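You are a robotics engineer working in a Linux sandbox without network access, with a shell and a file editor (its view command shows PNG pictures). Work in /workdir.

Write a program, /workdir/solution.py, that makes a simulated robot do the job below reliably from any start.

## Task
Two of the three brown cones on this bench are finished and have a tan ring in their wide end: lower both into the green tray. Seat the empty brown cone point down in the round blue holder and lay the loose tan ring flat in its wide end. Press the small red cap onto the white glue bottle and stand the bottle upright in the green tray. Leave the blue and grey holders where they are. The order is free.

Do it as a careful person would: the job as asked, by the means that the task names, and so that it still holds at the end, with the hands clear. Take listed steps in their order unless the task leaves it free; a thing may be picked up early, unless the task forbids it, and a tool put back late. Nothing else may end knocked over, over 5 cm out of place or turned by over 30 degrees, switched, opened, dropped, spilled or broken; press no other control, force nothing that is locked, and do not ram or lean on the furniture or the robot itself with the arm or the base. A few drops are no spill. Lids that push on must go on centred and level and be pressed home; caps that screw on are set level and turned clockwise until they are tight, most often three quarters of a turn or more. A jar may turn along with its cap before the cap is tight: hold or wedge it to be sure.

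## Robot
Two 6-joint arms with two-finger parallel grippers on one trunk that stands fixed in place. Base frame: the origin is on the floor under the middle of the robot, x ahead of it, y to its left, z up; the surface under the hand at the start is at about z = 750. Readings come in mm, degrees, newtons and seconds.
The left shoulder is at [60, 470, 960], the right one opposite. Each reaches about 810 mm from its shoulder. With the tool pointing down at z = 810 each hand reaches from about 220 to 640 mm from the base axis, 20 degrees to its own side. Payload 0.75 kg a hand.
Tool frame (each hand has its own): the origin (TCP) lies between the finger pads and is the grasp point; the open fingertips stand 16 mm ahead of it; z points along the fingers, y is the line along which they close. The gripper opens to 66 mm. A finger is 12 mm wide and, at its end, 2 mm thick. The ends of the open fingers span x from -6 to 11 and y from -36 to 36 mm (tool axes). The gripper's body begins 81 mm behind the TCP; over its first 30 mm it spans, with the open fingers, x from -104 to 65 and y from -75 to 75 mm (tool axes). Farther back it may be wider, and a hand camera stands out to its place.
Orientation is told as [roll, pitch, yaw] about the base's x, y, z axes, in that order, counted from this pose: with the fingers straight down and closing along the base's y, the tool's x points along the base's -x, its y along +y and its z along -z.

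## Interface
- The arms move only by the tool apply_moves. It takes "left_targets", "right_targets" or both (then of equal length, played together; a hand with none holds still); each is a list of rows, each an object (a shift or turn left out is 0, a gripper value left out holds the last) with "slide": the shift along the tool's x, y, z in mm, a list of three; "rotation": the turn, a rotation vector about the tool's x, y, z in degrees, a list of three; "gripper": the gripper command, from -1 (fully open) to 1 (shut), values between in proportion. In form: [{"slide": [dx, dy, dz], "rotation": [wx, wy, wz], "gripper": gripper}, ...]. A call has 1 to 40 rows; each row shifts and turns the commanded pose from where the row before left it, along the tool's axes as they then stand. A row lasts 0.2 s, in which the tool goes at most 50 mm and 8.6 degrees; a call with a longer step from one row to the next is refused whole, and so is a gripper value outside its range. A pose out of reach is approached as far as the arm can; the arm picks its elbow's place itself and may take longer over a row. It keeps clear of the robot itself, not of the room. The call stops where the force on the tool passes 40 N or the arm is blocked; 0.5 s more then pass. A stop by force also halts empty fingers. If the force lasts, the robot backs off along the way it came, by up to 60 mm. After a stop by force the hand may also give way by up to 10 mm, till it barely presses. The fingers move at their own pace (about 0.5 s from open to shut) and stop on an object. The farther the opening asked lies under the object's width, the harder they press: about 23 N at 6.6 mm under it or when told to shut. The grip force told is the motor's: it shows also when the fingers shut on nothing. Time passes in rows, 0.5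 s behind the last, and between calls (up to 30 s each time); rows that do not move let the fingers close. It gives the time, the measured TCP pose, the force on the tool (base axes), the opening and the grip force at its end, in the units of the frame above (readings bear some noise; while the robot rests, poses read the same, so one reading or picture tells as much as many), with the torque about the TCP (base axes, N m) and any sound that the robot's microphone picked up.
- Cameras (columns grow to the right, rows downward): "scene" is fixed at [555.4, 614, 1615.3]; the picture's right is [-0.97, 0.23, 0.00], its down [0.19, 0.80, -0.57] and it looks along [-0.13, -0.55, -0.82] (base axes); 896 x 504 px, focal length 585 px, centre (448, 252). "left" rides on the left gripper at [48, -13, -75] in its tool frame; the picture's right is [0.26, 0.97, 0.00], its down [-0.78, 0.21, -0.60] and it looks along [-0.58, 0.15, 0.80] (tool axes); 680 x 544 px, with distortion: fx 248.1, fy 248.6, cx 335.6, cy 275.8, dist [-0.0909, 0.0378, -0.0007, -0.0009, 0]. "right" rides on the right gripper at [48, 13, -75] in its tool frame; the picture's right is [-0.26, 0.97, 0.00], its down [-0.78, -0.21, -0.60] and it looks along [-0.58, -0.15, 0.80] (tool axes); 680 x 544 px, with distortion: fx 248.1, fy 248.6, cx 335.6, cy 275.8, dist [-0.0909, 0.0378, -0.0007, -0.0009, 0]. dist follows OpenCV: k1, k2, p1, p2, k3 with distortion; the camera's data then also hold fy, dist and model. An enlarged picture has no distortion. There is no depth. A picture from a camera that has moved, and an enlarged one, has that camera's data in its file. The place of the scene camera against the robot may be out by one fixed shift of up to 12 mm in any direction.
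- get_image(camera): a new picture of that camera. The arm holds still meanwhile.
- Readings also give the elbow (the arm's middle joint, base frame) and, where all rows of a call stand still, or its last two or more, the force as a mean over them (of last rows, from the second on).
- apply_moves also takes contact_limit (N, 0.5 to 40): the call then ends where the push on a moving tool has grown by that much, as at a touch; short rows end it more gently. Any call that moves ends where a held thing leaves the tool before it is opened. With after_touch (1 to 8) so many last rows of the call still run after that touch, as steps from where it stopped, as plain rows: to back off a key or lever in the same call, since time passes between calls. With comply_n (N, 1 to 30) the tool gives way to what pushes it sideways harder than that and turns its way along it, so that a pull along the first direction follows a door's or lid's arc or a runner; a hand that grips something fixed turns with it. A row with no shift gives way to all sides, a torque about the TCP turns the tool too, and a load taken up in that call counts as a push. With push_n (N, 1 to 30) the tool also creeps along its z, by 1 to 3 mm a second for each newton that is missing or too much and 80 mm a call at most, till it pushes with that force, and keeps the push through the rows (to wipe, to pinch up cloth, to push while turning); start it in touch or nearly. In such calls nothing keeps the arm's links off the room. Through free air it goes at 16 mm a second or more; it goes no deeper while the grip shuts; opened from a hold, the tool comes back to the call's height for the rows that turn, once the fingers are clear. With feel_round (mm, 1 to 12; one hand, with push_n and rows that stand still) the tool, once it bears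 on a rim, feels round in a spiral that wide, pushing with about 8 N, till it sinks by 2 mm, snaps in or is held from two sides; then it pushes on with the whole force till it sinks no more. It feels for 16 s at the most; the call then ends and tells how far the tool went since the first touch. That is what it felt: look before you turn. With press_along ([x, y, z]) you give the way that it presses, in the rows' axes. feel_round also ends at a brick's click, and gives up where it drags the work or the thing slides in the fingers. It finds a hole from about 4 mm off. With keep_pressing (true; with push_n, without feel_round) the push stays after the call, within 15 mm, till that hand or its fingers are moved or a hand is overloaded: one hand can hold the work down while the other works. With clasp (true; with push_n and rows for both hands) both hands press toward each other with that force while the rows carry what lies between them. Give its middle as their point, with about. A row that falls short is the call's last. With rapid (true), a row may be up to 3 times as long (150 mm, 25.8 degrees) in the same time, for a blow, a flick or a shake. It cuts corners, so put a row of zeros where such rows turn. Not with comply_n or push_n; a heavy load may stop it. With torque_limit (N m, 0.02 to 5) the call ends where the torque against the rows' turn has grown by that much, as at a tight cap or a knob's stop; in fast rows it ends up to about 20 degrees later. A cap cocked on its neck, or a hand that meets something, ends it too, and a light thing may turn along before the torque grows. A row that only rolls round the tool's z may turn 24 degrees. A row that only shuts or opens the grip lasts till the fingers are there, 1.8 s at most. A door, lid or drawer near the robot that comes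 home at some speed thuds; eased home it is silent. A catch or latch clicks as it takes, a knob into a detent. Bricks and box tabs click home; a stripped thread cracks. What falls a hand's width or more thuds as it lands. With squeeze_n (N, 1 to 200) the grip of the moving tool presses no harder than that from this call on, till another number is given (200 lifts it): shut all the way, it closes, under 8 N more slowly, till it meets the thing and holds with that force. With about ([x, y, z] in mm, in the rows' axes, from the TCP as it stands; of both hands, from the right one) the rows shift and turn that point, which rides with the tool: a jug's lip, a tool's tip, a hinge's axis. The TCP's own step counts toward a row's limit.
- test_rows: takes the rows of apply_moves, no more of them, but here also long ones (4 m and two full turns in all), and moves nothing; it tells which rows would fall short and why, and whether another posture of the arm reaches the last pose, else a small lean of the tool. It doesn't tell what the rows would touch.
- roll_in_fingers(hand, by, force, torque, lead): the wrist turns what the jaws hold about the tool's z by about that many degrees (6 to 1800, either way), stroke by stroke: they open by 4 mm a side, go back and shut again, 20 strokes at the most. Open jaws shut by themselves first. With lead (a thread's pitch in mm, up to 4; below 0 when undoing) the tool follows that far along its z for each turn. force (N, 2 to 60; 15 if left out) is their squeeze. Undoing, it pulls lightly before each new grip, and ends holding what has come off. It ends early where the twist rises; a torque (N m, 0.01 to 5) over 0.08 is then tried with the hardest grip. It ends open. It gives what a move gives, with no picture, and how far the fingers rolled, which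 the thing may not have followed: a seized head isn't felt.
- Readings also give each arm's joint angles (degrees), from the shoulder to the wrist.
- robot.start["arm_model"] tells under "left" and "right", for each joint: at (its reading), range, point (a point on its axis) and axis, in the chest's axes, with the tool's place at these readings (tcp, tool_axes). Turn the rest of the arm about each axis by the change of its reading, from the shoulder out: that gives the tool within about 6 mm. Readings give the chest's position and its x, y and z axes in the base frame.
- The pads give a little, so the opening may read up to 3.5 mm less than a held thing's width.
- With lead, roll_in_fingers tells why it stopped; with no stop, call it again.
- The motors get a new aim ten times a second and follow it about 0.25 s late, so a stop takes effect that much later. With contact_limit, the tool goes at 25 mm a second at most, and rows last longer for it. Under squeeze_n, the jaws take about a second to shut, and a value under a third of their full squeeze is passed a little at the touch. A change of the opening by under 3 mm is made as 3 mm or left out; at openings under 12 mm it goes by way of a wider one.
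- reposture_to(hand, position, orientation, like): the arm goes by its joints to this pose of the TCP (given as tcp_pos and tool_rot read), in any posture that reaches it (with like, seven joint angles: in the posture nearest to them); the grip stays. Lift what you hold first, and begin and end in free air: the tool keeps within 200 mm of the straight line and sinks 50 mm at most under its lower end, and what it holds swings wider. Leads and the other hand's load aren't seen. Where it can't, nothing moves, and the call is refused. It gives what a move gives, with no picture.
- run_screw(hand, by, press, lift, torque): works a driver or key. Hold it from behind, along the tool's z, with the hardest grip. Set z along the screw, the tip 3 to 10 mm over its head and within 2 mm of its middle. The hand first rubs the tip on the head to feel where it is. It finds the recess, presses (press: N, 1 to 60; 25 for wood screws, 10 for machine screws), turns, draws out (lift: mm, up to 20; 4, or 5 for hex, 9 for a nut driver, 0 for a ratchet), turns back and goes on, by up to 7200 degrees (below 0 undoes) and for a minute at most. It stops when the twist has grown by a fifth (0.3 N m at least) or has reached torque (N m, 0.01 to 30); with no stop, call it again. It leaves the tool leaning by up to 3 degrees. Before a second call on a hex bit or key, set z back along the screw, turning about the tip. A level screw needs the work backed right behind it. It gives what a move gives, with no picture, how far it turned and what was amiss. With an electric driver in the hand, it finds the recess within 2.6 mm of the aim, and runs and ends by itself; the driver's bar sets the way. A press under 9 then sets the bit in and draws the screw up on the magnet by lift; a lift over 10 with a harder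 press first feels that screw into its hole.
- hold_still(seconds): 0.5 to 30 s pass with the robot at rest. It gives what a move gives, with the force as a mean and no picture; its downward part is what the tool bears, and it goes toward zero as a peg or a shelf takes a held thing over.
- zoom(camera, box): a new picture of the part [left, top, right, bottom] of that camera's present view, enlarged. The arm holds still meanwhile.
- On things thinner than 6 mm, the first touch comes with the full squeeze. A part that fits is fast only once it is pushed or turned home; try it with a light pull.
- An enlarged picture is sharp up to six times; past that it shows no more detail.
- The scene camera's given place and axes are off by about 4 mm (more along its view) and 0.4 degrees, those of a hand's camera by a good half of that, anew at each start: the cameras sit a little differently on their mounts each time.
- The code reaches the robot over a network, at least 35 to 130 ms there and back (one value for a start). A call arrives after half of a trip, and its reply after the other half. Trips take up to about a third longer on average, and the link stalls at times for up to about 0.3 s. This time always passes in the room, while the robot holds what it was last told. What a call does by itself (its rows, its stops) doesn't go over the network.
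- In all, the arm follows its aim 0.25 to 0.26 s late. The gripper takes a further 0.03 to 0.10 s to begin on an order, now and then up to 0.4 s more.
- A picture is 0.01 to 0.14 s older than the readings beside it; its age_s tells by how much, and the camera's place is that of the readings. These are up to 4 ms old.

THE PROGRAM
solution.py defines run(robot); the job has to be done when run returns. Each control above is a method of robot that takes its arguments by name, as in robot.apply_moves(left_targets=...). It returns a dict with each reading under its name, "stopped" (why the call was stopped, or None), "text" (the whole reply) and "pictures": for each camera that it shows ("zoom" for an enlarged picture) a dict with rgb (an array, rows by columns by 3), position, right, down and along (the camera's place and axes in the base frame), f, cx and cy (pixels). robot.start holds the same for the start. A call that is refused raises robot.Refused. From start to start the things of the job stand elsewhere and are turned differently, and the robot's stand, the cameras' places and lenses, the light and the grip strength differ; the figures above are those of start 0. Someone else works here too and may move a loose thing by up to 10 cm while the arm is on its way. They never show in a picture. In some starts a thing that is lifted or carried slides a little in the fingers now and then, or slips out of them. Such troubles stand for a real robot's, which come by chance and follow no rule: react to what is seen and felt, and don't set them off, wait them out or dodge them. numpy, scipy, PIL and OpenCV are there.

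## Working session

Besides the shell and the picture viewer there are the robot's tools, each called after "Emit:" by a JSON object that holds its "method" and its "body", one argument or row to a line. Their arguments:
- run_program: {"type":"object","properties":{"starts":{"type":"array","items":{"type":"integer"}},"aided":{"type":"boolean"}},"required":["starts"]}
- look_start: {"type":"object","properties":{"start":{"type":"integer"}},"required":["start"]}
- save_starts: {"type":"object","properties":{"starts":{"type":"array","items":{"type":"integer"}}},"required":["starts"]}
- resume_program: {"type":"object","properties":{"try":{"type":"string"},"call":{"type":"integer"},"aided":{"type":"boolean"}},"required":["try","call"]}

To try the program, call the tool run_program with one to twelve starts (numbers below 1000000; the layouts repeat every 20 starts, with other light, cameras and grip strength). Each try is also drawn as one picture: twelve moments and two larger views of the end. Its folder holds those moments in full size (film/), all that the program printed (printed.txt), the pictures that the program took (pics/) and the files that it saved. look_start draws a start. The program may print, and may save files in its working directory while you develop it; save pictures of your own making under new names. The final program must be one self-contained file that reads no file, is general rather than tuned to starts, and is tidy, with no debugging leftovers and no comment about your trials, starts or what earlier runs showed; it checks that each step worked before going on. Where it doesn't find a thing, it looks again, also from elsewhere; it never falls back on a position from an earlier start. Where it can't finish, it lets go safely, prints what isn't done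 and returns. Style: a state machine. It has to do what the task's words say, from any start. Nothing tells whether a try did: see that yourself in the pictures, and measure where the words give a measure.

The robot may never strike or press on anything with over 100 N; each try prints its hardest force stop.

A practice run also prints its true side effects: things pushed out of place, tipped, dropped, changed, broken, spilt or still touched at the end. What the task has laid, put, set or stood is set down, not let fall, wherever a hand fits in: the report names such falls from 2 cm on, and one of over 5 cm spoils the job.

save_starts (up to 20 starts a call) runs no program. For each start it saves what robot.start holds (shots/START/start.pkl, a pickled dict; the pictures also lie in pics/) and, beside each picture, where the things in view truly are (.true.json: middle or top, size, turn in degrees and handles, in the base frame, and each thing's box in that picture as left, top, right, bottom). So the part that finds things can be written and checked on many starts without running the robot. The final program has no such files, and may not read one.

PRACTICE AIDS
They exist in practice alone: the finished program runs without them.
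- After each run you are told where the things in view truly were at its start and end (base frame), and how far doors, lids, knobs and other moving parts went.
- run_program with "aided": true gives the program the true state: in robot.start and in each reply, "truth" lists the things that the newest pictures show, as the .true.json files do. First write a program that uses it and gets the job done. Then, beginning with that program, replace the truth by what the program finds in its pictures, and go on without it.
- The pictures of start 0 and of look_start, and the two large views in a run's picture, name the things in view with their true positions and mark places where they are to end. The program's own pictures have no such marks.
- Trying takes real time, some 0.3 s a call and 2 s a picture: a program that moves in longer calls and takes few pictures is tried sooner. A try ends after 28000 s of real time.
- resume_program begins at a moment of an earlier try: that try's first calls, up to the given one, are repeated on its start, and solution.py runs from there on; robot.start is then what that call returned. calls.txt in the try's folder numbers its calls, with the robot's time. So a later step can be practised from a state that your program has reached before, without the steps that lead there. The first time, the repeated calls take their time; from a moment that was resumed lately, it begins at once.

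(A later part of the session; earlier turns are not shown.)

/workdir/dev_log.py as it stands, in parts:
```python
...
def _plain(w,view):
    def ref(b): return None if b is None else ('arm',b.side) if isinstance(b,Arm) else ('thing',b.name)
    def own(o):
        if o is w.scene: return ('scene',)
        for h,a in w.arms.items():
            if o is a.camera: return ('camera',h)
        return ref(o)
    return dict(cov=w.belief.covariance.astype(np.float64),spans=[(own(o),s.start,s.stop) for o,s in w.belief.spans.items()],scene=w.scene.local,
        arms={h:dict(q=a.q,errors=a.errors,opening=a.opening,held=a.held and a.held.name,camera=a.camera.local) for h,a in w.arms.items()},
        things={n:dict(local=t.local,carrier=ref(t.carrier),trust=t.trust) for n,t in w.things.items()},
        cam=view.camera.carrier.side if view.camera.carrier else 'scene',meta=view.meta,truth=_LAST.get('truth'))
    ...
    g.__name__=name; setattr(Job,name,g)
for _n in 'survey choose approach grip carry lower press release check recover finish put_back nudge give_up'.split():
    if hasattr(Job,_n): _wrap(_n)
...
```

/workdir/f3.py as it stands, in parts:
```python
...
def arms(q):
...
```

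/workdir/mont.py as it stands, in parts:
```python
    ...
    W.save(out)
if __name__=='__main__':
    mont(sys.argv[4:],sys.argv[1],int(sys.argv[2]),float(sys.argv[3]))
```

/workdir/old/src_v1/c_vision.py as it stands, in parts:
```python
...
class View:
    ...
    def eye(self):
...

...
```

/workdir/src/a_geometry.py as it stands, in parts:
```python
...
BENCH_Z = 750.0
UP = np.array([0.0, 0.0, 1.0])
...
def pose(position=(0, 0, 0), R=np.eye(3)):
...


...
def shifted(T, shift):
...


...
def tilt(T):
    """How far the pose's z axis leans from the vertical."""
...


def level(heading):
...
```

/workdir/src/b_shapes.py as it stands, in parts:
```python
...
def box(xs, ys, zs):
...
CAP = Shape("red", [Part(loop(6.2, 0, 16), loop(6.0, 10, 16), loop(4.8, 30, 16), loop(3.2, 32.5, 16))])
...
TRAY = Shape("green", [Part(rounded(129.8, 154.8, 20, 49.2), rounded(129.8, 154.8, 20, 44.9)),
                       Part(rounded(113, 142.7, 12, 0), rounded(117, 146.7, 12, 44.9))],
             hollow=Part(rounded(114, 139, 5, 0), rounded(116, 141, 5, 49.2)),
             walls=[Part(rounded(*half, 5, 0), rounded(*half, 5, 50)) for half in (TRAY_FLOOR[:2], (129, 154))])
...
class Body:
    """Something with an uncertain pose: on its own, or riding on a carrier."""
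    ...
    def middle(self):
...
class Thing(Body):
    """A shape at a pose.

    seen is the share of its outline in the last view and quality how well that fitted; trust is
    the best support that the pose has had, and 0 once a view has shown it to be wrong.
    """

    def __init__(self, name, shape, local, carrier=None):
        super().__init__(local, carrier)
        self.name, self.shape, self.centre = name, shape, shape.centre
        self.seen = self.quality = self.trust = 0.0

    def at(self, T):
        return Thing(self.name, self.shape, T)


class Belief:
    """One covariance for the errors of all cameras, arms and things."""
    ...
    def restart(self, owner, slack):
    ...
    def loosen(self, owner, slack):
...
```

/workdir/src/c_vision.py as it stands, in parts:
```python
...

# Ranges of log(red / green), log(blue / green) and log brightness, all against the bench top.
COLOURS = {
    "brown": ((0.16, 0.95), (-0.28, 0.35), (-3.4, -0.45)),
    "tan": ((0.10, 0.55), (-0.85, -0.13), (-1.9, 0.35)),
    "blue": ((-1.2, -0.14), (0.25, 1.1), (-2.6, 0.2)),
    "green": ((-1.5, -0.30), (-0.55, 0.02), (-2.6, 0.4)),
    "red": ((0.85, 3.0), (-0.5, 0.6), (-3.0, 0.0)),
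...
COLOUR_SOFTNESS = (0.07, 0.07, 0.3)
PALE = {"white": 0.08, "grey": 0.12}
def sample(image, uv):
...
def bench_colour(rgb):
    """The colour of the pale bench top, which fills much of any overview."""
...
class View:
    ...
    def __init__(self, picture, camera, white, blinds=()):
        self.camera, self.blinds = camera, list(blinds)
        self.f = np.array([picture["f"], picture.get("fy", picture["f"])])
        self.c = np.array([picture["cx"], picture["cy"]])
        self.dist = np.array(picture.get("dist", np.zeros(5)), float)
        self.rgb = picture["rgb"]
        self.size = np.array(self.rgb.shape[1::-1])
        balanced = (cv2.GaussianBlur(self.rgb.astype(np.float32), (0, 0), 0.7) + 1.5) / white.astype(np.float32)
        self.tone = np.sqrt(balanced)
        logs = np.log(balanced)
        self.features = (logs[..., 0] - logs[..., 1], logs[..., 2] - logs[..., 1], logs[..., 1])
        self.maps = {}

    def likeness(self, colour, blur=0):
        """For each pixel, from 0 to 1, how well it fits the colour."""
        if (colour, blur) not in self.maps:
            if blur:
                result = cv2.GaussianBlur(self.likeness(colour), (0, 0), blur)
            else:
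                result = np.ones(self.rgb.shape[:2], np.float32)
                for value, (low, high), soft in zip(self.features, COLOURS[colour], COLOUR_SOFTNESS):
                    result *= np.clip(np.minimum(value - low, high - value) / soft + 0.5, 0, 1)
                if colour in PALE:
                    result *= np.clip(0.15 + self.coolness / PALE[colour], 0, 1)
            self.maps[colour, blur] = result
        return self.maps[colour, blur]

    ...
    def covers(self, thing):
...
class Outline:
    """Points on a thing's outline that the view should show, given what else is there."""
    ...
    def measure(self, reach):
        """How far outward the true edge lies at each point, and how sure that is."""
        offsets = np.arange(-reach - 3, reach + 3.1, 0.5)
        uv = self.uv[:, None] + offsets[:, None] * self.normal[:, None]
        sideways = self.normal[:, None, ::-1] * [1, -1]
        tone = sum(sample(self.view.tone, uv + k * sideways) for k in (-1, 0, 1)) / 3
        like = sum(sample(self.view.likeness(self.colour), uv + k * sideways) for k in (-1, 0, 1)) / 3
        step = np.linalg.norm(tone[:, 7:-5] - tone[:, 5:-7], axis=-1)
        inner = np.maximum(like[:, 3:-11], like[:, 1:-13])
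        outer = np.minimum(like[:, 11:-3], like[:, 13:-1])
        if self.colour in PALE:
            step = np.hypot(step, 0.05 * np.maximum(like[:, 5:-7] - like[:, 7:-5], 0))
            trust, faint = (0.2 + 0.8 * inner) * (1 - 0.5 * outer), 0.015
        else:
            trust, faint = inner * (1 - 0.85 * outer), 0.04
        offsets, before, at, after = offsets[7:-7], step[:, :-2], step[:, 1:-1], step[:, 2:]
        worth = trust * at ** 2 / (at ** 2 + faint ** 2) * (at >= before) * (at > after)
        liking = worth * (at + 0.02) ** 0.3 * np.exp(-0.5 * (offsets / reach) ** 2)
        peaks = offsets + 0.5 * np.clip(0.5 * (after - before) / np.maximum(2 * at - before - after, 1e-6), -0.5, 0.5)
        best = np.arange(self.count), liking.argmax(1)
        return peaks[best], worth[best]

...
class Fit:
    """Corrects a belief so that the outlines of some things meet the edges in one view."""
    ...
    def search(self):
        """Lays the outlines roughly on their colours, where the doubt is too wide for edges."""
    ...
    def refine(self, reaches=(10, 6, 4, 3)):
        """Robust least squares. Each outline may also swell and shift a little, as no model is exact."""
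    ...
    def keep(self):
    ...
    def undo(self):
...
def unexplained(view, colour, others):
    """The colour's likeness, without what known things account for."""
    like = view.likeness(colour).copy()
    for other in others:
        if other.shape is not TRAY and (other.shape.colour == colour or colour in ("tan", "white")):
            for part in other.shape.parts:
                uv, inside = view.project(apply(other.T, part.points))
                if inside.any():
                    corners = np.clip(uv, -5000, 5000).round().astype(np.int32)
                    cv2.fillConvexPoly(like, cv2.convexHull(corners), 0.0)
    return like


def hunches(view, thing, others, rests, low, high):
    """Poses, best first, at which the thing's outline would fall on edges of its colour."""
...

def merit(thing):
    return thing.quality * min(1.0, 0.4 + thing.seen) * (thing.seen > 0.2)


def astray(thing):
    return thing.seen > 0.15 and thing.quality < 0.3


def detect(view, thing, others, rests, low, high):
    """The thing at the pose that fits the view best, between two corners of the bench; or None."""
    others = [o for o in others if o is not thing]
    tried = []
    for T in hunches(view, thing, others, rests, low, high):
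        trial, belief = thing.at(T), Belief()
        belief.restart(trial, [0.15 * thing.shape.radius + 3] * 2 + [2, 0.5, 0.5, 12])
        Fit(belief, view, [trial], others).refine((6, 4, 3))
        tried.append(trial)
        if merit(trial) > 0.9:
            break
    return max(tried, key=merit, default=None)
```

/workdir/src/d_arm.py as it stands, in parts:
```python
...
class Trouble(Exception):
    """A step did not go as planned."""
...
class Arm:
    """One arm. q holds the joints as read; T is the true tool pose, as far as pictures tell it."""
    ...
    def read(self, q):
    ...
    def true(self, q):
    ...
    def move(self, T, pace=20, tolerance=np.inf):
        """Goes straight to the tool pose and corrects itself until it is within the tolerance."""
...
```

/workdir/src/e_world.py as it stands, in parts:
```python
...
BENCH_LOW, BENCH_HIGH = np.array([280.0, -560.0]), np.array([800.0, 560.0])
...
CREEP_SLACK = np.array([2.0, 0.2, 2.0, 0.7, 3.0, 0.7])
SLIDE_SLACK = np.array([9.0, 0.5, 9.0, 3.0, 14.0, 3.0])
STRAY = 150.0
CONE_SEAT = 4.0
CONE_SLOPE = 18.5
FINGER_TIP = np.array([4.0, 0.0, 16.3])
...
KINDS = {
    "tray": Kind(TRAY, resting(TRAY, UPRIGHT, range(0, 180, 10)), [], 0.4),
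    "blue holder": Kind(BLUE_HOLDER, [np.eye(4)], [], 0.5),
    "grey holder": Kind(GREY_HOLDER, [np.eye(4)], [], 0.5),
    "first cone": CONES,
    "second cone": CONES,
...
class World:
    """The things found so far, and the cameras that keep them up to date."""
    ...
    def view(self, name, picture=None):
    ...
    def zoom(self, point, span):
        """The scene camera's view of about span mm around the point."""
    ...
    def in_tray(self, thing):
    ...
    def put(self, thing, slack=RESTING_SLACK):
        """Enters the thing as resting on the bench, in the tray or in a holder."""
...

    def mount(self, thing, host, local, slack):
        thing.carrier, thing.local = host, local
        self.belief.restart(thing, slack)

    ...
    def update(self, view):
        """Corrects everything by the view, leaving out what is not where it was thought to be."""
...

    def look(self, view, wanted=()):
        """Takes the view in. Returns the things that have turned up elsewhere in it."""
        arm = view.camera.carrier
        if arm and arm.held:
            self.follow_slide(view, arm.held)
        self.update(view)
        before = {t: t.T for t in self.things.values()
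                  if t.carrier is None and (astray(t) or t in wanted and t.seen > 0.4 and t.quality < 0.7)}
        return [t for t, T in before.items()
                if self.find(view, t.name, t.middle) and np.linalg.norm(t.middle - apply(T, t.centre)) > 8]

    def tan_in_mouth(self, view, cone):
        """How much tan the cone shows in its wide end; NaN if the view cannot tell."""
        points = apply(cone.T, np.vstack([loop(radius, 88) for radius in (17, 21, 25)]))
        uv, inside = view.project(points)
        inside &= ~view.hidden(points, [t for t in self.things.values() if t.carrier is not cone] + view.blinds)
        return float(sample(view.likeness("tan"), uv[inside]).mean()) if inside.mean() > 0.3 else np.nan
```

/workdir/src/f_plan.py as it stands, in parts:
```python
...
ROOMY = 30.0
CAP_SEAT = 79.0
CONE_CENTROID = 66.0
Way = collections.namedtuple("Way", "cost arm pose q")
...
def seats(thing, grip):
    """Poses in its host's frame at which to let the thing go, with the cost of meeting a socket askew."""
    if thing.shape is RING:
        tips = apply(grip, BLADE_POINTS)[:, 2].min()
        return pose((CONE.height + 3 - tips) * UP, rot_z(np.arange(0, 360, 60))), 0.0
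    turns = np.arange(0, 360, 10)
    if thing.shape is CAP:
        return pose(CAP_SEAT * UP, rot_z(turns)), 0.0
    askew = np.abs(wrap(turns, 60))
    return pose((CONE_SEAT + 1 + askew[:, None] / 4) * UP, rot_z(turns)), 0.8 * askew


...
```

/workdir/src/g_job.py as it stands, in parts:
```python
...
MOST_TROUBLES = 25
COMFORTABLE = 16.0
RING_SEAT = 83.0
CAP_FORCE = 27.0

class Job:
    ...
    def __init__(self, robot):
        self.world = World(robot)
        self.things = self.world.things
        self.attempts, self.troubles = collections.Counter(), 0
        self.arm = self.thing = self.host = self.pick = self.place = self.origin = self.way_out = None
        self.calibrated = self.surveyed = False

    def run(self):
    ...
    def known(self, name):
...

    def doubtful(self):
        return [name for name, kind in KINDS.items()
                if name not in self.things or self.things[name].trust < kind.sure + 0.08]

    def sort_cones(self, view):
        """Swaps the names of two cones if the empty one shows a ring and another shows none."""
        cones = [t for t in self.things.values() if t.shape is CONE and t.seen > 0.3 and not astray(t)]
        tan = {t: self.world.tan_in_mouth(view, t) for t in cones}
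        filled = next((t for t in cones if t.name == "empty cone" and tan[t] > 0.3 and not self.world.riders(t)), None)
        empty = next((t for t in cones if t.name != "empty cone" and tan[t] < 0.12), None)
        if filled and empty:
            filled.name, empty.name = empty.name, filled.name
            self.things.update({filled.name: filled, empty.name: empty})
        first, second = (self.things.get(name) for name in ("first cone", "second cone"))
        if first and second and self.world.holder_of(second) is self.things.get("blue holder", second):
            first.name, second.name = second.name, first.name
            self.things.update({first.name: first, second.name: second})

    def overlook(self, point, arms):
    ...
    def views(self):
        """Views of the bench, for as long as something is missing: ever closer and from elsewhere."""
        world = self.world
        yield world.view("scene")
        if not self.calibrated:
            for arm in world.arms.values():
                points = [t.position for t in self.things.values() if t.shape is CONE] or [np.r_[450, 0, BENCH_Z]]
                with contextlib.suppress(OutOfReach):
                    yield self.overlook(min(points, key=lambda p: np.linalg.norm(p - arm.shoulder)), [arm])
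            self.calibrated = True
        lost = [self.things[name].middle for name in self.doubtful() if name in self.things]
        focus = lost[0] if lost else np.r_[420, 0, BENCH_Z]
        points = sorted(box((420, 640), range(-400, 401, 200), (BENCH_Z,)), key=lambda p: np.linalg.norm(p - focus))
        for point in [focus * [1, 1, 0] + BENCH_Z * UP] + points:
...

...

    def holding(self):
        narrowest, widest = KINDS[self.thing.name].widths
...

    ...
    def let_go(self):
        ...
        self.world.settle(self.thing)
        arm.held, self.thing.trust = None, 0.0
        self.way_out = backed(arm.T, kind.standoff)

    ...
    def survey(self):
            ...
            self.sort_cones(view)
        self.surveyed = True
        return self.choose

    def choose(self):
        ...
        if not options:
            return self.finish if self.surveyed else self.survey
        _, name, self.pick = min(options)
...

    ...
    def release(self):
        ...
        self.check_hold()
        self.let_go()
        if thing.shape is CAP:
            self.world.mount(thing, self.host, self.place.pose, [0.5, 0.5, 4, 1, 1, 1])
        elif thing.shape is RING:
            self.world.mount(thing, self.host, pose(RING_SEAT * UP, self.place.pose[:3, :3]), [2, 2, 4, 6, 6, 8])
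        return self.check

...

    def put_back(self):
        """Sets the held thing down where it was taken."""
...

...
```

```bash
cd /workdir && cat > rp.py <<'E'
from lib import *
import types,copy
class FakeRobot:
    Refused=Exception
    def __init__(s): s.start=pickle.load(open('/workdir/shots/0/start.pkl','rb'))
_W={}
def whites(d):
    if d not in _W:
        _W[d]={c:bench_colour(np.ascontiguousarray(cv2.imread(f'{d}/pics/000_{c}.png')[...,::-1])) for c in ('scene','left','right')}
    return _W[d]
_BASE=[]
def load(d,k):
    """World and view as they were before look k."""
    st=pickle.load(open(f'{d}/s{k:03d}.pkl','rb'))
    if not _BASE: _BASE.append(FakeRobot())
    w=World.__new__(World); w.robot=_BASE[0]; w.belief=Belief(); w.things={}; w.sounds=[]
    w.arms={h:Arm(w.robot,h,Belief(),w.sounds) for h in ('left','right')}
    w.scene=Body(st['scene']); w.white=whites(d)
    for h,a in w.arms.items():
        x=st['arms'][h]; a.belief=w.belief; a.q=x['q']; a.errors=x['errors']; a.opening=x['opening']; a.T=a.true(a.q); a.camera.local=x['camera']
    for n,x in st['things'].items():
        t=w.things[n]=Thing(n,KINDS[n].shape,x['local']); t.trust=x['trust']
    def ref(r): return None if r is None else w.scene if r[0]=='scene' else w.arms[r[1]].camera if r[0]=='camera' else w.arms[r[1]] if r[0]=='arm' else w.things[r[1]]
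    for n,x in st['things'].items(): w.things[n].carrier=ref(x['carrier'])
    for h,a in w.arms.items(): a.held=w.things.get(st['arms'][h]['held'])
    w.belief.covariance=st['cov']; w.belief.spans={ref(o):slice(a,b) for o,a,b in st['spans']}
    pic=dict(st['meta']); pic['rgb']=np.ascontiguousarray(cv2.imread(f'{d}/s{k:03d}.png')[...,::-1])
    return w,w.view(st['cam'],pic),st
TN={'brown':('finished cone','brown cone'),'tan':('tan ring',),'red':('glue bottle cap',),'white':('glue bottle',),'green':('green packing tray',),'blue':('cone holder',),'grey':('cone holder',)}
def errors(w,st):
    """error of each thing against the truth, less the common offset"""
    e={}
    for n,t in w.things.items():
        c=[x for x in st['truth'] or [] if x['name'] in TN[t.shape.colour] and 'centre' in x]
        if c:
            x=min(c,key=lambda x:np.linalg.norm(t.middle-x['centre'])); e[n]=t.middle-x['centre']
    if not e: return e
    good=[v for v in e.values() if np.linalg.norm(v)<25]
    m=np.median(good,axis=0) if good else 0
    return {n:v-m for n,v in e.items()}
def looks(pattern):
    for d in sorted(sum((glob.glob('/workdir/runs/'+p) for p in pattern.split(',')),[])):
        for f in sorted(glob.glob(d+'/s[0-9]*.pkl')): yield d,int(f[-7:-4])
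E
ls runs/010_start0/pics/000* ; cat > c1.py <<'E'
from rp import *
data=collections.defaultdict(list); posed={}
for d,k in looks('009*,010*'):
    if '010_start0' in d and k>75 or k==1: continue
    w,v,st=load(d,k)
    w.update(v); e=errors(w,st)
    ok=[n for n in e if np.linalg.norm(e[n])<4.5]
    posed[d,k]=ok
    al=list(w.things.values())+v.blinds
    for n in ok:
        t=w.things[n]
        if not v.covers(t): continue
        o=Outline(v,t,al)
        if o.count<8: continue
        F=np.stack(v.features,-1)
        i=sample(F,o.uv-2.2*o.normal); u=sample(F,o.uv+2.2*o.normal)
        data[t.shape.colour].append((d,k,st['cam'],w.in_tray(t),i,u))
pickle.dump((dict(data),posed),open('C1.pkl','wb'))
E
time timeout 500 python c1.py; python - <<'E'
import pickle,numpy as np
data,posed=pickle.load(open('/workdir/C1.pkl','rb'))
np.set_printoptions(precision=2,suppress=True,linewidth=190)
for c,v in data.items():
    for cam in ('scene','hand'):
      for tr in (0,1):
        x=[a[4] for a in v if (a[2]=='scene')==(cam=='scene') and a[3]==tr]
        if x:
            x=np.vstack(x); print(c,cam,tr,len(x),*[np.percentile(x[:,k],[2,10,50,90,98]) for k in range(3)])
E
```

```text
runs/010_start0/pics/000_left.json
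runs/010_start0/pics/000_left.png
runs/010_start0/pics/000_right.json
runs/010_start0/pics/000_right.png
runs/010_start0/pics/000_scene.json
runs/010_start0/pics/000_scene.png
green scene 0 9242 [-0.6  -0.54 -0.41 -0.13 -0.09] [-0.28 -0.26 -0.21  0.03  0.04] [-1.3  -1.05 -0.46  0.43  0.5 ]
green hand 0 15235 [-0.7  -0.59 -0.43 -0.08 -0.01] [-0.35 -0.29 -0.22 -0.11 -0.07] [-1.71 -1.35 -0.53 -0.25 -0.15]
blue scene 0 5884 [-0.42 -0.37 -0.28 -0.2  -0.16] [0.2  0.26 0.34 0.42 0.45] [-1.59 -1.43 -0.92 -0.67 -0.58]
blue hand 0 8429 [-0.39 -0.35 -0.26 -0.15 -0.06] [0.14 0.22 0.32 0.39 0.43] [-1.64 -1.35 -0.84 -0.49 -0.35]
brown scene 0 7663 [-0.15  0.11  0.22  0.29  0.35] [-0.25 -0.17 -0.05  0.01  0.03] [-2.22 -1.92 -1.48 -1.06  0.46]
brown scene 1 11156 [-0.32 -0.01  0.19  0.28  0.31] [-0.55 -0.33 -0.12 -0.03 -0.  ] [-2.97 -2.4  -1.7  -1.27 -1.14]
brown hand 0 14778 [-0.    0.12  0.24  0.34  0.41] [-0.23 -0.17 -0.09  0.01  0.08] [-2.98 -2.39 -1.83 -1.27 -0.94]
brown hand 1 14420 [-0.9  -0.23  0.15  0.27  0.33] [-0.66 -0.42 -0.12 -0.03  0.01] [-3.06 -2.55 -1.61 -1.07 -0.85]
tan scene 0 3079 [0.09 0.12 0.15 0.17 0.19] [-0.27 -0.23 -0.19 -0.15 -0.13] [-1.22 -1.   -0.67 -0.5  -0.43]
tan hand 0 8174 [-0.01  0.06  0.14  0.18  0.24] [-0.3  -0.25 -0.18 -0.09 -0.  ] [-1.91 -1.3  -0.71 -0.38 -0.13]
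red scene 0 905 [0.65 0.77 0.92 1.2  1.37] [-0.27 -0.19 -0.12 -0.05 -0.01] [-2.37 -2.11 -1.75 -1.41 -1.1 ]
red scene 1 711 [0.71 0.8  1.03 1.2  1.27] [-0.47 -0.39 -0.25 -0.02  0.03] [-2.1  -1.95 -1.73 -1.17 -0.87]
red hand 0 4379 [0.31 0.56 0.89 1.2  1.43] [-0.29 -0.2  -0.11 -0.01  0.05] [-2.91 -2.26 -1.62 -1.08 -0.69]
red hand 1 1599 [0.26 0.72 1.02 1.32 1.59] [-0.43 -0.33 -0.17 -0.04  0.02] [-3.81 -3.41 -1.8  -1.34 -0.85]
white scene 0 2637 [-0.19 -0.11 -0.06 -0.01  0.06] [-0.15 -0.05 -0.02  0.02  0.04] [-1.63 -0.84 -0.44 -0.1   0.02]
white scene 1 1531 [-0.58 -0.31 -0.18 -0.06  0.04] [-0.33 -0.16 -0.05  0.01  0.04] [-1.38 -1.11 -0.5  -0.07  0.01]
white hand 0 8216 [-0.13 -0.08 -0.02  0.02  0.04] [-0.11 -0.05 -0.    0.04  0.08] [-0.95 -0.7  -0.29 -0.02  0.14]
white hand 1 3866 [-0.45 -0.31 -0.12 -0.02  0.02] [-0.27 -0.16 -0.04  0.01  0.04] [-1.17 -0.91 -0.38 -0.08  0.05]
grey scene 0 4549 [-0.18 -0.13 -0.09 -0.06 -0.03] [-0.09 -0.03  0.01  0.04  0.06] [-1.55 -1.33 -0.69 -0.42 -0.32]
grey hand 0 7160 [-0.18 -0.15 -0.1  -0.03  0.01] [-0.11 -0.05  0.01  0.05  0.07] [-1.49 -1.27 -0.69 -0.35 -0.2 ]
real	0m44.723s
user	0m44.432s
sys	0m0.228s
```

```bash
cd /workdir && cat > c2.py <<'E'
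from rp import *
rng=np.random.default_rng(0); rows=[]
offs=np.arange(-7,7.1,0.5)
def prof(v,o):
    uv=o.uv[:,None]+offs[:,None]*o.normal[:,None]; sw=o.normal[:,None,::-1]*[1,-1]
    return (sum(sample(v.F,uv+k*sw) for k in (-1,0,1))/3).astype(np.float16), (sum(sample(v.tone,uv+k*sw) for k in (-1,0,1))/3).astype(np.float16)
for d,k in looks(sys.argv[1]):
    if '010_start0' in d and k>75 or k==1: continue
    w,v,st=load(d,k)
    w.update(v); e=errors(w,st)
    v.F=np.stack([*v.features,v.coolness],-1)
    al=list(w.things.values())+v.blinds
    for n,t in w.things.items():
        if n not in e or np.linalg.norm(e[n])>4.5 or not v.covers(t): continue
        T=t.local
        for j in range(2):
            if j:
                sh=rng.uniform(*((60,100) if n=='tray' else (20,80)))*level(rng.uniform(0,360))
                t.local=T.copy(); t.local[:3,3]+=sh if t.carrier is None else t.carrier.T[:3,:3].T@sh
            o=Outline(v,t,al)
            if o.count>=8: rows.append(dict(d=d[14:],k=k,cam=st['cam'],name=n,colour=t.shape.colour,tray=w.in_tray(t),held=t.carrier in w.arms.values(),true=j==0,seen=o.count/o.total,ppm=o.pixels_per_mm,prof=prof(v,o)))
        t.local=T
pickle.dump(rows,open(sys.argv[2],'wb')); print(len(rows))
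E
time timeout 550 python c2.py '009*,010*' C2.pkl
cat > c3.py <<'E'
from lib import *
rows=sum((pickle.load(open(f,'rb')) for f in sorted(glob.glob('C2*.pkl'))),[])
def agree(r,like,trustf):
    F,tone=(x.astype(np.float32) for x in r['prof']); c=r['colour']; like=like(F,c); reach=4
    offsets=np.arange(-7,7.1,0.5)
    step=np.linalg.norm(tone[:,7:-5]-tone[:,5:-7],axis=-1)
    inner=np.maximum(like[:,3:-11],like[:,1:-13]); outer=np.minimum(like[:,11:-3],like[:,13:-1])
    if c in PALE: step=np.hypot(step,0.05*np.maximum(like[:,5:-7]-like[:,7:-5],0))
    trust,faint=trustf(inner,outer,c)
    offsets,before,at,after=offsets[7:-7],step[:,:-2],step[:,1:-1],step[:,2:]
    worth=trust*at**2/(at**2+faint**2)*(at>=before)*(at>after)
    liking=worth*(at+0.02)**0.3*np.exp(-0.5*(offsets/reach)**2)
    peaks=offsets+0.5*np.clip(0.5*(after-before)/np.maximum(2*at-before-after,1e-6),-0.5,0.5)
    best=np.arange(len(F)),liking.argmax(1)
    return np.mean(np.minimum(1.5*worth[best],1)*np.exp(-(peaks[best]/(1+0.5*r['ppm']))**4))
def like0(F,c):
    r=1
    for k,((lo,hi),soft) in enumerate(zip(COLOURS[c],COLOUR_SOFTNESS)): r=r*np.clip(np.minimum(F[...,k]-lo,hi-F[...,k])/soft+0.5,0,1)
    return r*np.clip(0.15+F[...,3]/PALE[c],0,1) if c in PALE else r
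def trust0(i,o,c): return ((0.2+0.8*i)*(1-0.5*o),0.015) if c in PALE else (i*(1-0.85*o),0.04)
def report(like,trustf,cols=None,worst=0):
    for c in cols or ('brown','tan','red','green','blue','grey','white'):
        for cam in (0,1):
            R=[r for r in rows if r['colour']==c and (r['cam']=='scene')==cam and r['seen']>0.3]
            q=np.array([agree(r,like,trustf) for r in R]); t=np.array([r['true'] for r in R])
            print('%-6s %-5s'%(c,('hand','scene')[cam]),t.sum(),'true',np.percentile(q[t],[0,3,10,50]),'false',np.percentile(q[~t],[50,90,97,100]),
              *[(R[k]['d'],R[k]['k']) for k in np.argsort(np.where(t,q,9))[:worst]])
if __name__=='__main__': report(like0,trust0)
E
timeout 200 python c3.py
```

```text
3312
brown  hand  324 true [0.   0.18 0.33 0.71] false [0.01 0.1  0.23 0.83]
brown  scene 198 true [0.1  0.17 0.49 0.72] false [0.01 0.06 0.09 0.2 ]
tan    hand  56 true [0.47 0.49 0.55 0.69] false [0.01 0.07 0.17 0.2 ]
tan    scene 41 true [0.77 0.8  0.82 0.89] false [0.   0.05 0.09 0.1 ]
red    hand  114 true [0.11 0.12 0.28 0.77] false [0.   0.   0.08 0.21]
red    scene 42 true [0.63 0.66 0.7  0.85] false [0.   0.   0.   0.04]
green  hand  150 true [0.17 0.3  0.44 0.68] false [0.02 0.25 0.47 0.58]
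green  scene 68 true [0.17 0.41 0.43 0.68] false [0.01 0.02 0.09 0.16]
blue   hand  87 true [0.23 0.52 0.65 0.9 ] false [0.01 0.04 0.06 0.12]
blue   scene 64 true [0.5  0.63 0.85 0.95] false [0.01 0.05 0.08 0.12]
grey   hand  75 true [0.37 0.49 0.53 0.71] false [0.1  0.17 0.19 0.25]
grey   scene 56 true [0.55 0.69 0.76 0.88] false [0.1  0.15 0.2  0.24]
white  hand  120 true [0.1  0.33 0.36 0.54] false [0.09 0.15 0.19 0.26]
white  scene 55 true [0.19 0.31 0.46 0.6 ] false [0.08 0.16 0.23 0.23]
real	0m51.123s
user	0m50.739s
sys	0m0.348s
```

```bash
cd /workdir && cat > c4.py <<'E'
from c3 import *
C1={
 "brown":((0.16,0.45),(-0.3,0.08),(-3.2,-0.9)),
 "tan":((0.10,0.3),(-0.45,-0.14),(-1.9,-0.1)),
 "blue":((-0.6,-0.17),(0.24,0.7),(-2.2,-0.2)),
 "green":((-0.9,-0.3),(-0.42,-0.08),(-2.2,0.1)),
 "red":((0.75,2.0),(-0.45,0.15),(-3.4,-0.6)),
 "grey":((-0.17,0.0),(-0.04,0.12),(-1.6,-0.25)),
 "white":((-0.2,0.05),(-0.1,0.12),(-1.1,0.3)),
}
SOFT={"brown":(0.1,0.15,0.35),"tan":(0.06,0.06,0.3),"blue":(0.1,0.1,0.4),"green":(0.14,0.1,0.4),"red":(0.25,0.2,0.4),"grey":(0.08,0.06,0.3),"white":(0.15,0.1,0.3)}
def like1(F,c):
    d=0
    for k,((lo,hi),soft) in enumerate(zip(C1[c],SOFT[c])): d=d+(np.maximum(np.maximum(lo-F[...,k],F[...,k]-hi),0)/soft)**2
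    r=1/(1+d)
    return r*np.clip(0.15+F[...,3]/PALE[c],0,1) if c in PALE else r
def trust1(i,o,c):
    if c in PALE: return (0.2+0.8*i)*(1-0.5*o),0.015
    return np.minimum(1,2*i)*np.clip(0.15+1.7*(1-o/i),0.1,1),0.04
if __name__=='__main__': report(like1,trust1,worst=3)
E
timeout 200 python c4.py
```

```text
brown  hand  324 true [0.18 0.38 0.54 0.86] false [0.02 0.14 0.26 0.88] ('010_start2', 58) ('010_start1', 15) ('010_start1', 40)
brown  scene 198 true [0.49 0.61 0.67 0.91] false [0.03 0.09 0.14 0.27] ('010_start2', 21) ('010_start2', 19) ('010_start2', 23)
tan    hand  56 true [0.5  0.58 0.62 0.72] false [0.02 0.09 0.18 0.21] ('010_start2', 32) ('010_start2', 8) ('010_start0', 32)
tan    scene 41 true [0.76 0.78 0.84 0.9 ] false [0.01 0.1  0.11 0.12] ('010_start0', 17) ('010_start0', 25) ('010_start0', 35)
red    hand  114 true [0.4  0.59 0.72 0.91] false [0.01 0.06 0.17 0.23] ('010_start1', 48) ('010_start1', 73) ('010_start1', 74)
red    scene 42 true [0.81 0.85 0.88 0.98] false [0.   0.01 0.02 0.04] ('010_start0', 49) ('010_start0', 61) ('010_start0', 57)
green  hand  150 true [0.25 0.41 0.52 0.74] false [0.03 0.26 0.52 0.6 ] ('010_start0', 24) ('009_start10', 31) ('009_start10', 30)
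green  scene 68 true [0.3  0.46 0.51 0.73] false [0.01 0.04 0.11 0.16] ('010_start0', 55) ('010_start1', 4) ('010_start3', 21)
blue   hand  87 true [0.65 0.8  0.87 0.95] false [0.02 0.05 0.08 0.12] ('009_start10', 43) ('009_start10', 50) ('010_start2', 44)
blue   scene 64 true [0.52 0.67 0.89 0.99] false [0.02 0.06 0.1  0.13] ('010_start2', 46) ('010_start2', 48) ('010_start2', 59)
grey   hand  75 true [0.37 0.48 0.55 0.77] false [0.1  0.18 0.19 0.28] ('010_start2', 24) ('010_start0', 73) ('010_start3', 35)
grey   scene 56 true [0.61 0.73 0.82 0.94] false [0.1  0.16 0.21 0.26] ('010_start2', 21) ('010_start1', 7) ('010_start3', 33)
white  hand  120 true [0.14 0.33 0.36 0.55] false [0.09 0.16 0.2  0.26] ('010_start2', 58) ('009_start10', 13) ('010_start3', 14)
white  scene 55 true [0.19 0.37 0.49 0.65] false [0.08 0.18 0.22 0.24] ('010_start3', 30) ('010_start3', 31) ('010_start2', 30)
```

```bash
cd /workdir && cat > ed.py <<'E'
def sub(f,a,b,n=1):
    f='/workdir/'+f; s=open(f).read(); assert s.count(a)==n,(f,a,s.count(a)); open(f,'w').write(s.replace(a,b))
def cut(f,a,b,new):
    f='/workdir/'+f; s=open(f).read(); i=s.index(a); j=s.index(b,i) if b else len(s); open(f,'w').write(s[:i]+new+s[j:])
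E
python - <<'E'
from ed import *
f='src/c_vision.py'
cut(f,'# Ranges of log(red','PALE = ','''# For log(red / green), log(blue / green) and log brightness, all against the bench top: the range
# of each colour, and how far outside it the likeness has fallen to a half.
COLOURS = {
    "brown": ((0.16, 0.45, 0.10), (-0.30, 0.08, 0.15), (-3.2, -0.9, 0.35)),
    "tan": ((0.10, 0.30, 0.06), (-0.45, -0.14, 0.06), (-1.9, -0.1, 0.3)),
    "blue": ((-0.60, -0.17, 0.10), (0.24, 0.70, 0.10), (-2.2, -0.2, 0.4)),
    "green": ((-0.90, -0.30, 0.14), (-0.42, -0.08, 0.10), (-2.2, 0.1, 0.4)),
    "red": ((0.75, 2.00, 0.25), (-0.45, 0.15, 0.20), (-3.4, -0.6, 0.4)),
    "grey": ((-0.17, 0.00, 0.08), (-0.04, 0.12, 0.06), (-1.6, -0.25, 0.3)),
    "white": ((-0.20, 0.05, 0.15), (-0.10, 0.12, 0.10), (-1.1, 0.3, 0.3)),
    "bench": ((-0.12, 0.17, 0.03), (-0.17, 0.12, 0.03), (-1.1, 0.8, 0.12)),
    "black": ((-0.30, 0.12, 0.06), (-0.25, 0.45, 0.06), (-5.0, -1.1, 0.2)),
}
''')
sub(f,'''                result = np.ones(self.rgb.shape[:2], np.float32)
                for value, (low, high), soft in zip(self.features, COLOURS[colour], COLOUR_SOFTNESS):
                    result *= np.clip(np.minimum(value - low, high - value) / soft + 0.5, 0, 1)
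''','''                result = 1 / (1 + sum(((value - np.clip(value, low, high)) / soft) ** 2
                                      for value, (low, high, soft) in zip(self.features, COLOURS[colour])))
''')
sub(f,'trust, faint = (0.2 + 0.8 * inner) * (1 - 0.5 * outer), 0.015','fitting, faint = (0.2 + 0.8 * inner) * (1 - 0.5 * outer), 0.015')
sub(f,'trust, faint = inner * (1 - 0.85 * outer), 0.04','fitting, faint = np.minimum(2 * inner, 1) * np.clip(1.85 - 1.7 * outer / inner, 0.1, 1), 0.04')
sub(f,'worth = trust * at','worth = fitting * at')
sub(f,'''        self.camera, self.blinds = camera, list(blinds)
''','''        self.camera, self.blinds = camera, list(blinds)
        self.viewpoint = tuple(camera.position // 80) if camera.carrier else "scene"
''')
sub(f,'''    like = view.likeness(colour).copy()
''','''    like = view.likeness(colour) ** (1 if colour in PALE else 2)
''')
cut(f,'def merit(thing):',None,'''def merit(thing):
    return thing.quality * min(1.0, 0.4 + thing.seen) * (thing.seen > 0.2)


def astray(thing):
    return thing.seen > 0.15 and thing.quality < 0.28


def try_out(view, trial, slack, others, riders=(), search=True):
    """Fits a trial pose to the view without changing anything that is believed."""
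    belief = Belief()
    belief.restart(trial, slack)
    copies = [Thing(rider.name, rider.shape, rider.local, trial) for rider in riders]
    fit = Fit(belief, view, [trial] + copies, others)
    if search:
        fit.search()
    fit.refine((6, 4, 3))
    return trial


def detect(view, thing, others, rests, low, high):
    """The thing at poses that fit the view, between two corners of the bench."""
    for T in hunches(view, thing, others, rests, low, high):
        trial = try_out(view, thing.at(T), [0.15 * thing.shape.radius + 3] * 2 + [2, 0.5, 0.5, 12], others, search=False)
        if (low < trial.middle[:2]).all() and (trial.middle[:2] < high).all():
            yield trial
            if merit(trial) > 0.93:
                return
''')
f='src/b_shapes.py'
cut(f,'    seen is the share','    def at(self','''    seen is the share of its outline in the last view and quality how well that fitted. witnesses
    tells, for each viewpoint, how well the pose was borne out from there.
    """

    def __init__(self, name, shape, local, carrier=None):
        super().__init__(local, carrier)
        self.name, self.shape, self.centre = name, shape, shape.centre
        self.seen, self.quality, self.witnesses = 0.0, 0.0, {}

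    @property
    def trust(self):
        """Over 0 if the pose is likely right; it takes two witnesses to reach 1."""
        return sum(min(weight, 0.9) for weight in self.witnesses.values())

''')
f='src/e_world.py'
sub(f,'''SLIDE_SLACK = np.array([9.0, 0.5, 9.0, 3.0, 14.0, 3.0])
STRAY = 150.0
CONE_SEAT = 4.0
''','''SLIDE_SLACK = np.array([6.0, 0.5, 6.0, 3.0, 12.0, 3.0])
STRAY = 150.0
CONE_SEAT = 4.0
RING_SEAT = 83.0
CAP_SEAT = 79.0
PERCHES = {"ring": ("empty cone", RING_SEAT, [2.0, 2.0, 3.0, 6.0, 6.0, 6.0]),
           "cap": ("bottle", CAP_SEAT, [0.5, 0.5, 1.5, 1.0, 1.0, 1.0])}
''')
sub('src/f_plan.py','CAP_SEAT = 79.0\n','')
sub('src/g_job.py','RING_SEAT = 83.0\n','')
cut(f,'    def mount(self, thing','    def tan_in_mouth','''    def perch(self, thing, local=None):
        """Enters the ring as lying in its cone, or the cap as sitting on the bottle."""
        host, height, slack = PERCHES[thing.name]
        thing.carrier, thing.local = self.things[host], pose(height * UP) if local is None else local
        self.things[thing.name] = thing
        self.belief.restart(thing, slack)

    def apart_from(self, thing):
        return [t for t in self.things.values() if thing not in (t, t.carrier)]

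    def follow_slide(self, view, thing):
        """Finds the held thing anew if looser fits, lower in the fingers, show that it has slid."""
        others, riders = self.apart_from(thing), self.riders(thing)
        down = -thing.carrier.T[2, :3] * [1, 0, 1]
        starts = [(0, CREEP_SLACK)] + [(drop, SLIDE_SLACK) for drop in (0, 10, 20, 30)]
        still, *slid = (try_out(view, Thing(thing.name, thing.shape, shifted(thing.local, drop * down), thing.carrier),
                                slack, others, riders) for drop, slack in starts)
        best = max(slid, key=merit)
        if merit(best) > max(merit(still) + 0.12, 0.35):
            thing.local = best.local
        self.belief.loosen(thing, CREEP_SLACK)

    def update(self, view):
        """Corrects everything by the view, leaving out what is not where it was thought to be."""
        for thing in self.things.values():
            thing.seen = thing.quality = 0.0
        things = [t for t in self.things.values() if view.covers(t)]
        arm = view.camera.carrier
        fingers = [b for b in view.blinds if b.name == "finger" and b.carrier is arm and not arm.held]
        for _ in range(3):
            fit = Fit(self.belief, view, things + fingers, self.things.values())
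            fit.search()
            fit.search()
            fit.refine()
            if not any(astray(t) for t in things):
                fit.keep()
                break
            fit.undo()
            things = [t for t in things if not astray(t)]
        for thing in self.things.values():
            if merit(thing) > 0.3:
                thing.witnesses[view.viewpoint] = max(merit(thing), thing.witnesses.get(view.viewpoint, 0))
            elif astray(thing) and thing.seen > 0.5 and (arm or view.viewpoint in thing.witnesses):
                thing.witnesses = {"against": -0.45}

    def candidates(self, view, thing, near):
        """Poses of the thing that fit the view, the likelier kinds first, each with a handicap."""
        kind, others = KINDS[thing.name], self.apart_from(thing)
        low, high = BENCH_LOW, BENCH_HIGH
        if near is not None:
            low, high = np.maximum(low, near[:2] - STRAY), np.minimum(high, near[:2] + STRAY)
        disturbed = thing.name in self.things
        host, height, slack = PERCHES.get(thing.name, (None, 0, 0))
        if disturbed and host in self.things and tilt(self.things[host].T) < 10:
            yield try_out(view, Thing(thing.name, thing.shape, pose(height * UP), self.things[host]), slack, others), -0.1
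        yield from ((trial, 0.0) for trial in detect(view, thing, others, kind.usual, low, high))
        if disturbed and kind.fallen:
            yield from ((trial, 0.05) for trial in detect(view, thing, others, kind.fallen, low, high))

    def find(self, view, name, near=None):
        """Looks for the thing in the view and adopts a find that clearly beats what was known."""
        kind = KINDS[name]
        thing = self.things.get(name) or Thing(name, kind.shape, np.eye(4))
        best, to_beat = None, max(kind.sure, (merit(thing) if thing.seen > 0.4 else thing.trust) + 0.15)
        for trial, handicap in self.candidates(view, thing, near) if to_beat < 1 else ():
            if merit(trial) - handicap > to_beat and trial.seen > 0.35:
                best, to_beat = trial, merit(trial) - handicap
            if to_beat > 0.93:
                break
        if best is None:
            return False
        thing.local, thing.carrier, thing.witnesses = best.local, best.carrier, {view.viewpoint: merit(best)}
        if best.carrier:
            self.perch(thing, best.local)
        else:
            self.put(thing)
        fit = Fit(self.belief, view, [thing], self.things.values())
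        fit.refine()
        fit.keep()
        return True

    def look(self, view, wanted=None):
        """Takes the view in. Returns the things that have turned up elsewhere in it."""
        arm = view.camera.carrier
        if arm and arm.held:
            self.follow_slide(view, arm.held)
        self.update(view)
        suspect = [t for t in self.things.values() if t.carrier is None and t.seen > 0.4 and t.shape is not TRAY
                   and (t.trust < 0 or t is wanted and t.quality < 0.6)]
        return [t for t in suspect if self.find(view, t.name, t.middle)]

''')
f='src/g_job.py'
cut(f,'    def doubtful(self):','    def sort_cones','''    def doubtful(self):
        return [name for name in KINDS if name not in self.hopeless
                and (name not in self.things or self.things[name].trust < 1)]

''')
sub(f,'''        self.calibrated = self.surveyed = False
''','''        self.hopeless, self.calibrated, self.surveyed = set(), False, False
''')
cut(f,'        lost = [self.things[name].middle','    def holding','''        visited = []
        while self.doubtful() and len(visited) < MOST_LOOKOUTS:
            points = [self.things[name].middle for name in self.doubtful() if name in self.things]
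            focus = points[0] if points else SEARCH_GRID[0]
            points += sorted(SEARCH_GRID, key=lambda p: np.linalg.norm(p - focus))
            points = [p for p in points if all(np.linalg.norm((p - v)[:2]) > 60 for v in visited)]
            if not points:
                break
            visited.append(np.r_[points[0][:2], BENCH_Z])
            yield world.zoom(visited[-1], 330)
            if self.doubtful():
                with contextlib.suppress(OutOfReach):
                    yield self.overlook(visited[-1], world.arms.values())

    def sight(self, wanted):
        """Looks through the working hand's camera and makes sure that nothing has moved."""
        world = self.world
        moved = world.look(world.view(self.arm.side), wanted)
        if not moved and wanted.trust <= 0:
            moved = world.look(world.zoom(wanted.middle, 330), wanted)
        if moved:
            raise Trouble(f"the {moved[0].name} has moved")
        if wanted.trust <= 0:
            raise Trouble(f"the {wanted.name} is gone")

''')
sub(f,'''COMFORTABLE''','''MOST_LOOKOUTS = 14
SEARCH_GRID = box((420, 640), (0, -200, 200, -400, 400), (BENCH_Z,))
COMFORTABLE''',2) if False else None
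sub(f,'COMFORTABLE = 16.0\n','MOST_LOOKOUTS = 14\nSEARCH_GRID = box((420, 640), (0, -200, 200, -400, 400), (BENCH_Z,))\nCOMFORTABLE = 16.0\n')
sub(f,'''        arm.held, self.thing.trust = None, 0.0
''','''        arm.held = None
        for thing in [self.thing] + self.world.riders(self.thing):
            thing.witnesses = {"hand": 0.6}
''')
sub(f,'''        self.surveyed = True
        return self.choose
''','''        self.hopeless.update(self.doubtful())
        self.surveyed = True
        return self.choose
''')
cut(f,'        if thing.shape is CAP:\n            self.world.mount','    def put_back','''        if thing.name in PERCHES:
            self.world.perch(thing)
        return self.check

    def check(self):
        world = self.world
        self.arm.move(self.way_out, 10)
        self.way_out = None
        world.look(world.view(self.arm.side), self.thing)
        if self.doubtful():
            world.look(world.zoom(self.thing.middle, 330))
        return self.survey if self.doubtful() else self.choose

    def review(self):
        """Looks the work over once more from close by."""
        self.hopeless.clear()
        for name in ("tray", "blue holder"):
            if self.known(name):
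                with contextlib.suppress(OutOfReach):
                    self.world.look(self.overlook(self.things[name].position, self.world.arms.values()))
        self.reviewed = True
        return self.survey

''')
sub(f,'return self.finish if self.surveyed else self.survey','return self.finish if self.reviewed else self.review')
sub(f,'        self.surveyed = True\n','')
sub(f,'''        self.surveyed = False
''','''        self.hopeless.discard(name)
        self.reviewed = False
''')
sub(f,'self.calibrated, self.surveyed =','self.calibrated, self.reviewed =')
sub(f,'''            self.let_go()
            self.way_out = None
''','''            self.let_go()
            self.way_out = None
            for thing in [self.thing] + self.world.riders(self.thing):
                thing.witnesses = {}
''')
f='dev_log.py'
sub(f,"trust=t.trust)","wit=t.witnesses)")
sub(f,"wanted=()","wanted=None")
sub(f,"nudge give_up","nudge give_up review")
sub('rp.py',"t.trust=x['trust']","t.witnesses=x.get('wit') or {'a':x.get('trust',0),'b':x.get('trust',0)}")
E
cat d1.py; cat d2.py
```

```text
from lib import *
def up(yaws,z=0): return [pose(z*UP,rot_z(a)) for a in yaws]
order=[('tray',TRAY,up(range(0,180,10))),('blue holder',BLUE_HOLDER,up([0])),('grey holder',GREY_HOLDER,up([0])),('c1',CONE,up(range(0,60,20),2)),('c2',CONE,up(range(0,60,20),2)),('c3',CONE,up(range(0,60,20),2)),('ring',RING,up(range(0,60,20))),('cap',CAP,up([0])),('bottle',BOTTLE,up(range(0,180,45)))]
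ims=[]
for s in range(20):
    d=pickle.load(open(f'shots/{s}/start.pkl','rb')); p=d['pictures']['scene']; tr=truth_things(s)
    v=View(p,Body(camera_pose(p)),bench_colour(p['rgb'])); got=[]; line=''; t0=time.time()
    for n,sh,rests in order:
        t1=time.time(); t=detect(v,Thing(n,sh,np.eye(4)),got,rests,(270,-600),(800,600))
        if t is None: line+=f' | {n[:4]} none'; continue
        e=min([np.linalg.norm((t.position-x.position)[:2]) for x in tr.values() if x.shape is sh],default=-1)
        line+=' | %s %.2f %3d%s'%(n[:4],merit(t),e,'!' if e>25 else ' ')
        if merit(t)>0.4: got.append(t)
    print('%2d'%s,line,'%.1fs'%(time.time()-t0)); ims.append(draw(v,got))
tile(ims,4,'pics/m.png',0.5)
from lib import *
class Fake:
    class Refused(Exception): pass
    def __init__(s,start): s.start=start
ims=[]
for s in [int(a) for a in sys.argv[1:]] or (0,3,4,7,8,12,13,14,16,19):
    d=f'runs/007_start{s}/'; log=pickle.load(open(d+'log.pkl','rb')); st=pickle.load(open(f'shots/{s}/start.pkl','rb')); tr=truth_things(s)
    w=World(Fake(st)); files=[f[:-4] for f in sorted(glob.glob(d+'pics/*.png'))[3:]]
    log.insert(1,('scene',log[0][1],None)); print('start',s)
    for k,(f,(cam,state,_)) in enumerate(zip(files,log)):
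        t0=time.time()
        for h,a in w.arms.items(): a.note(state[h])
        v=w.view(cam,loadpic(f)); w.update(v); t1=time.time()
        for n,kind in KINDS.items():
            if n not in w.things and (k>0 or n not in('cap','bottle')):
                w.find(v,n,kind.usual)
                if k==0 and n=='grey holder': w.update(v)
        l='  %-5s %.1f %.1f'%(cam,t1-t0,time.time()-t1)
        for n,t in w.things.items():
            e=min([np.linalg.norm((t.position-x.position)[:2]) for x in tr.values() if x.shape is t.shape],default=-1)
            l+=' | %s %.1f %.2f %3d%s'%(n[:4],t.seen,t.quality,e,'!' if e>20 else ' ')
        print(l); ims.append(draw(v,list(w.things.values())))
tile(ims[:16],4,'pics/m.png',0.55)
```

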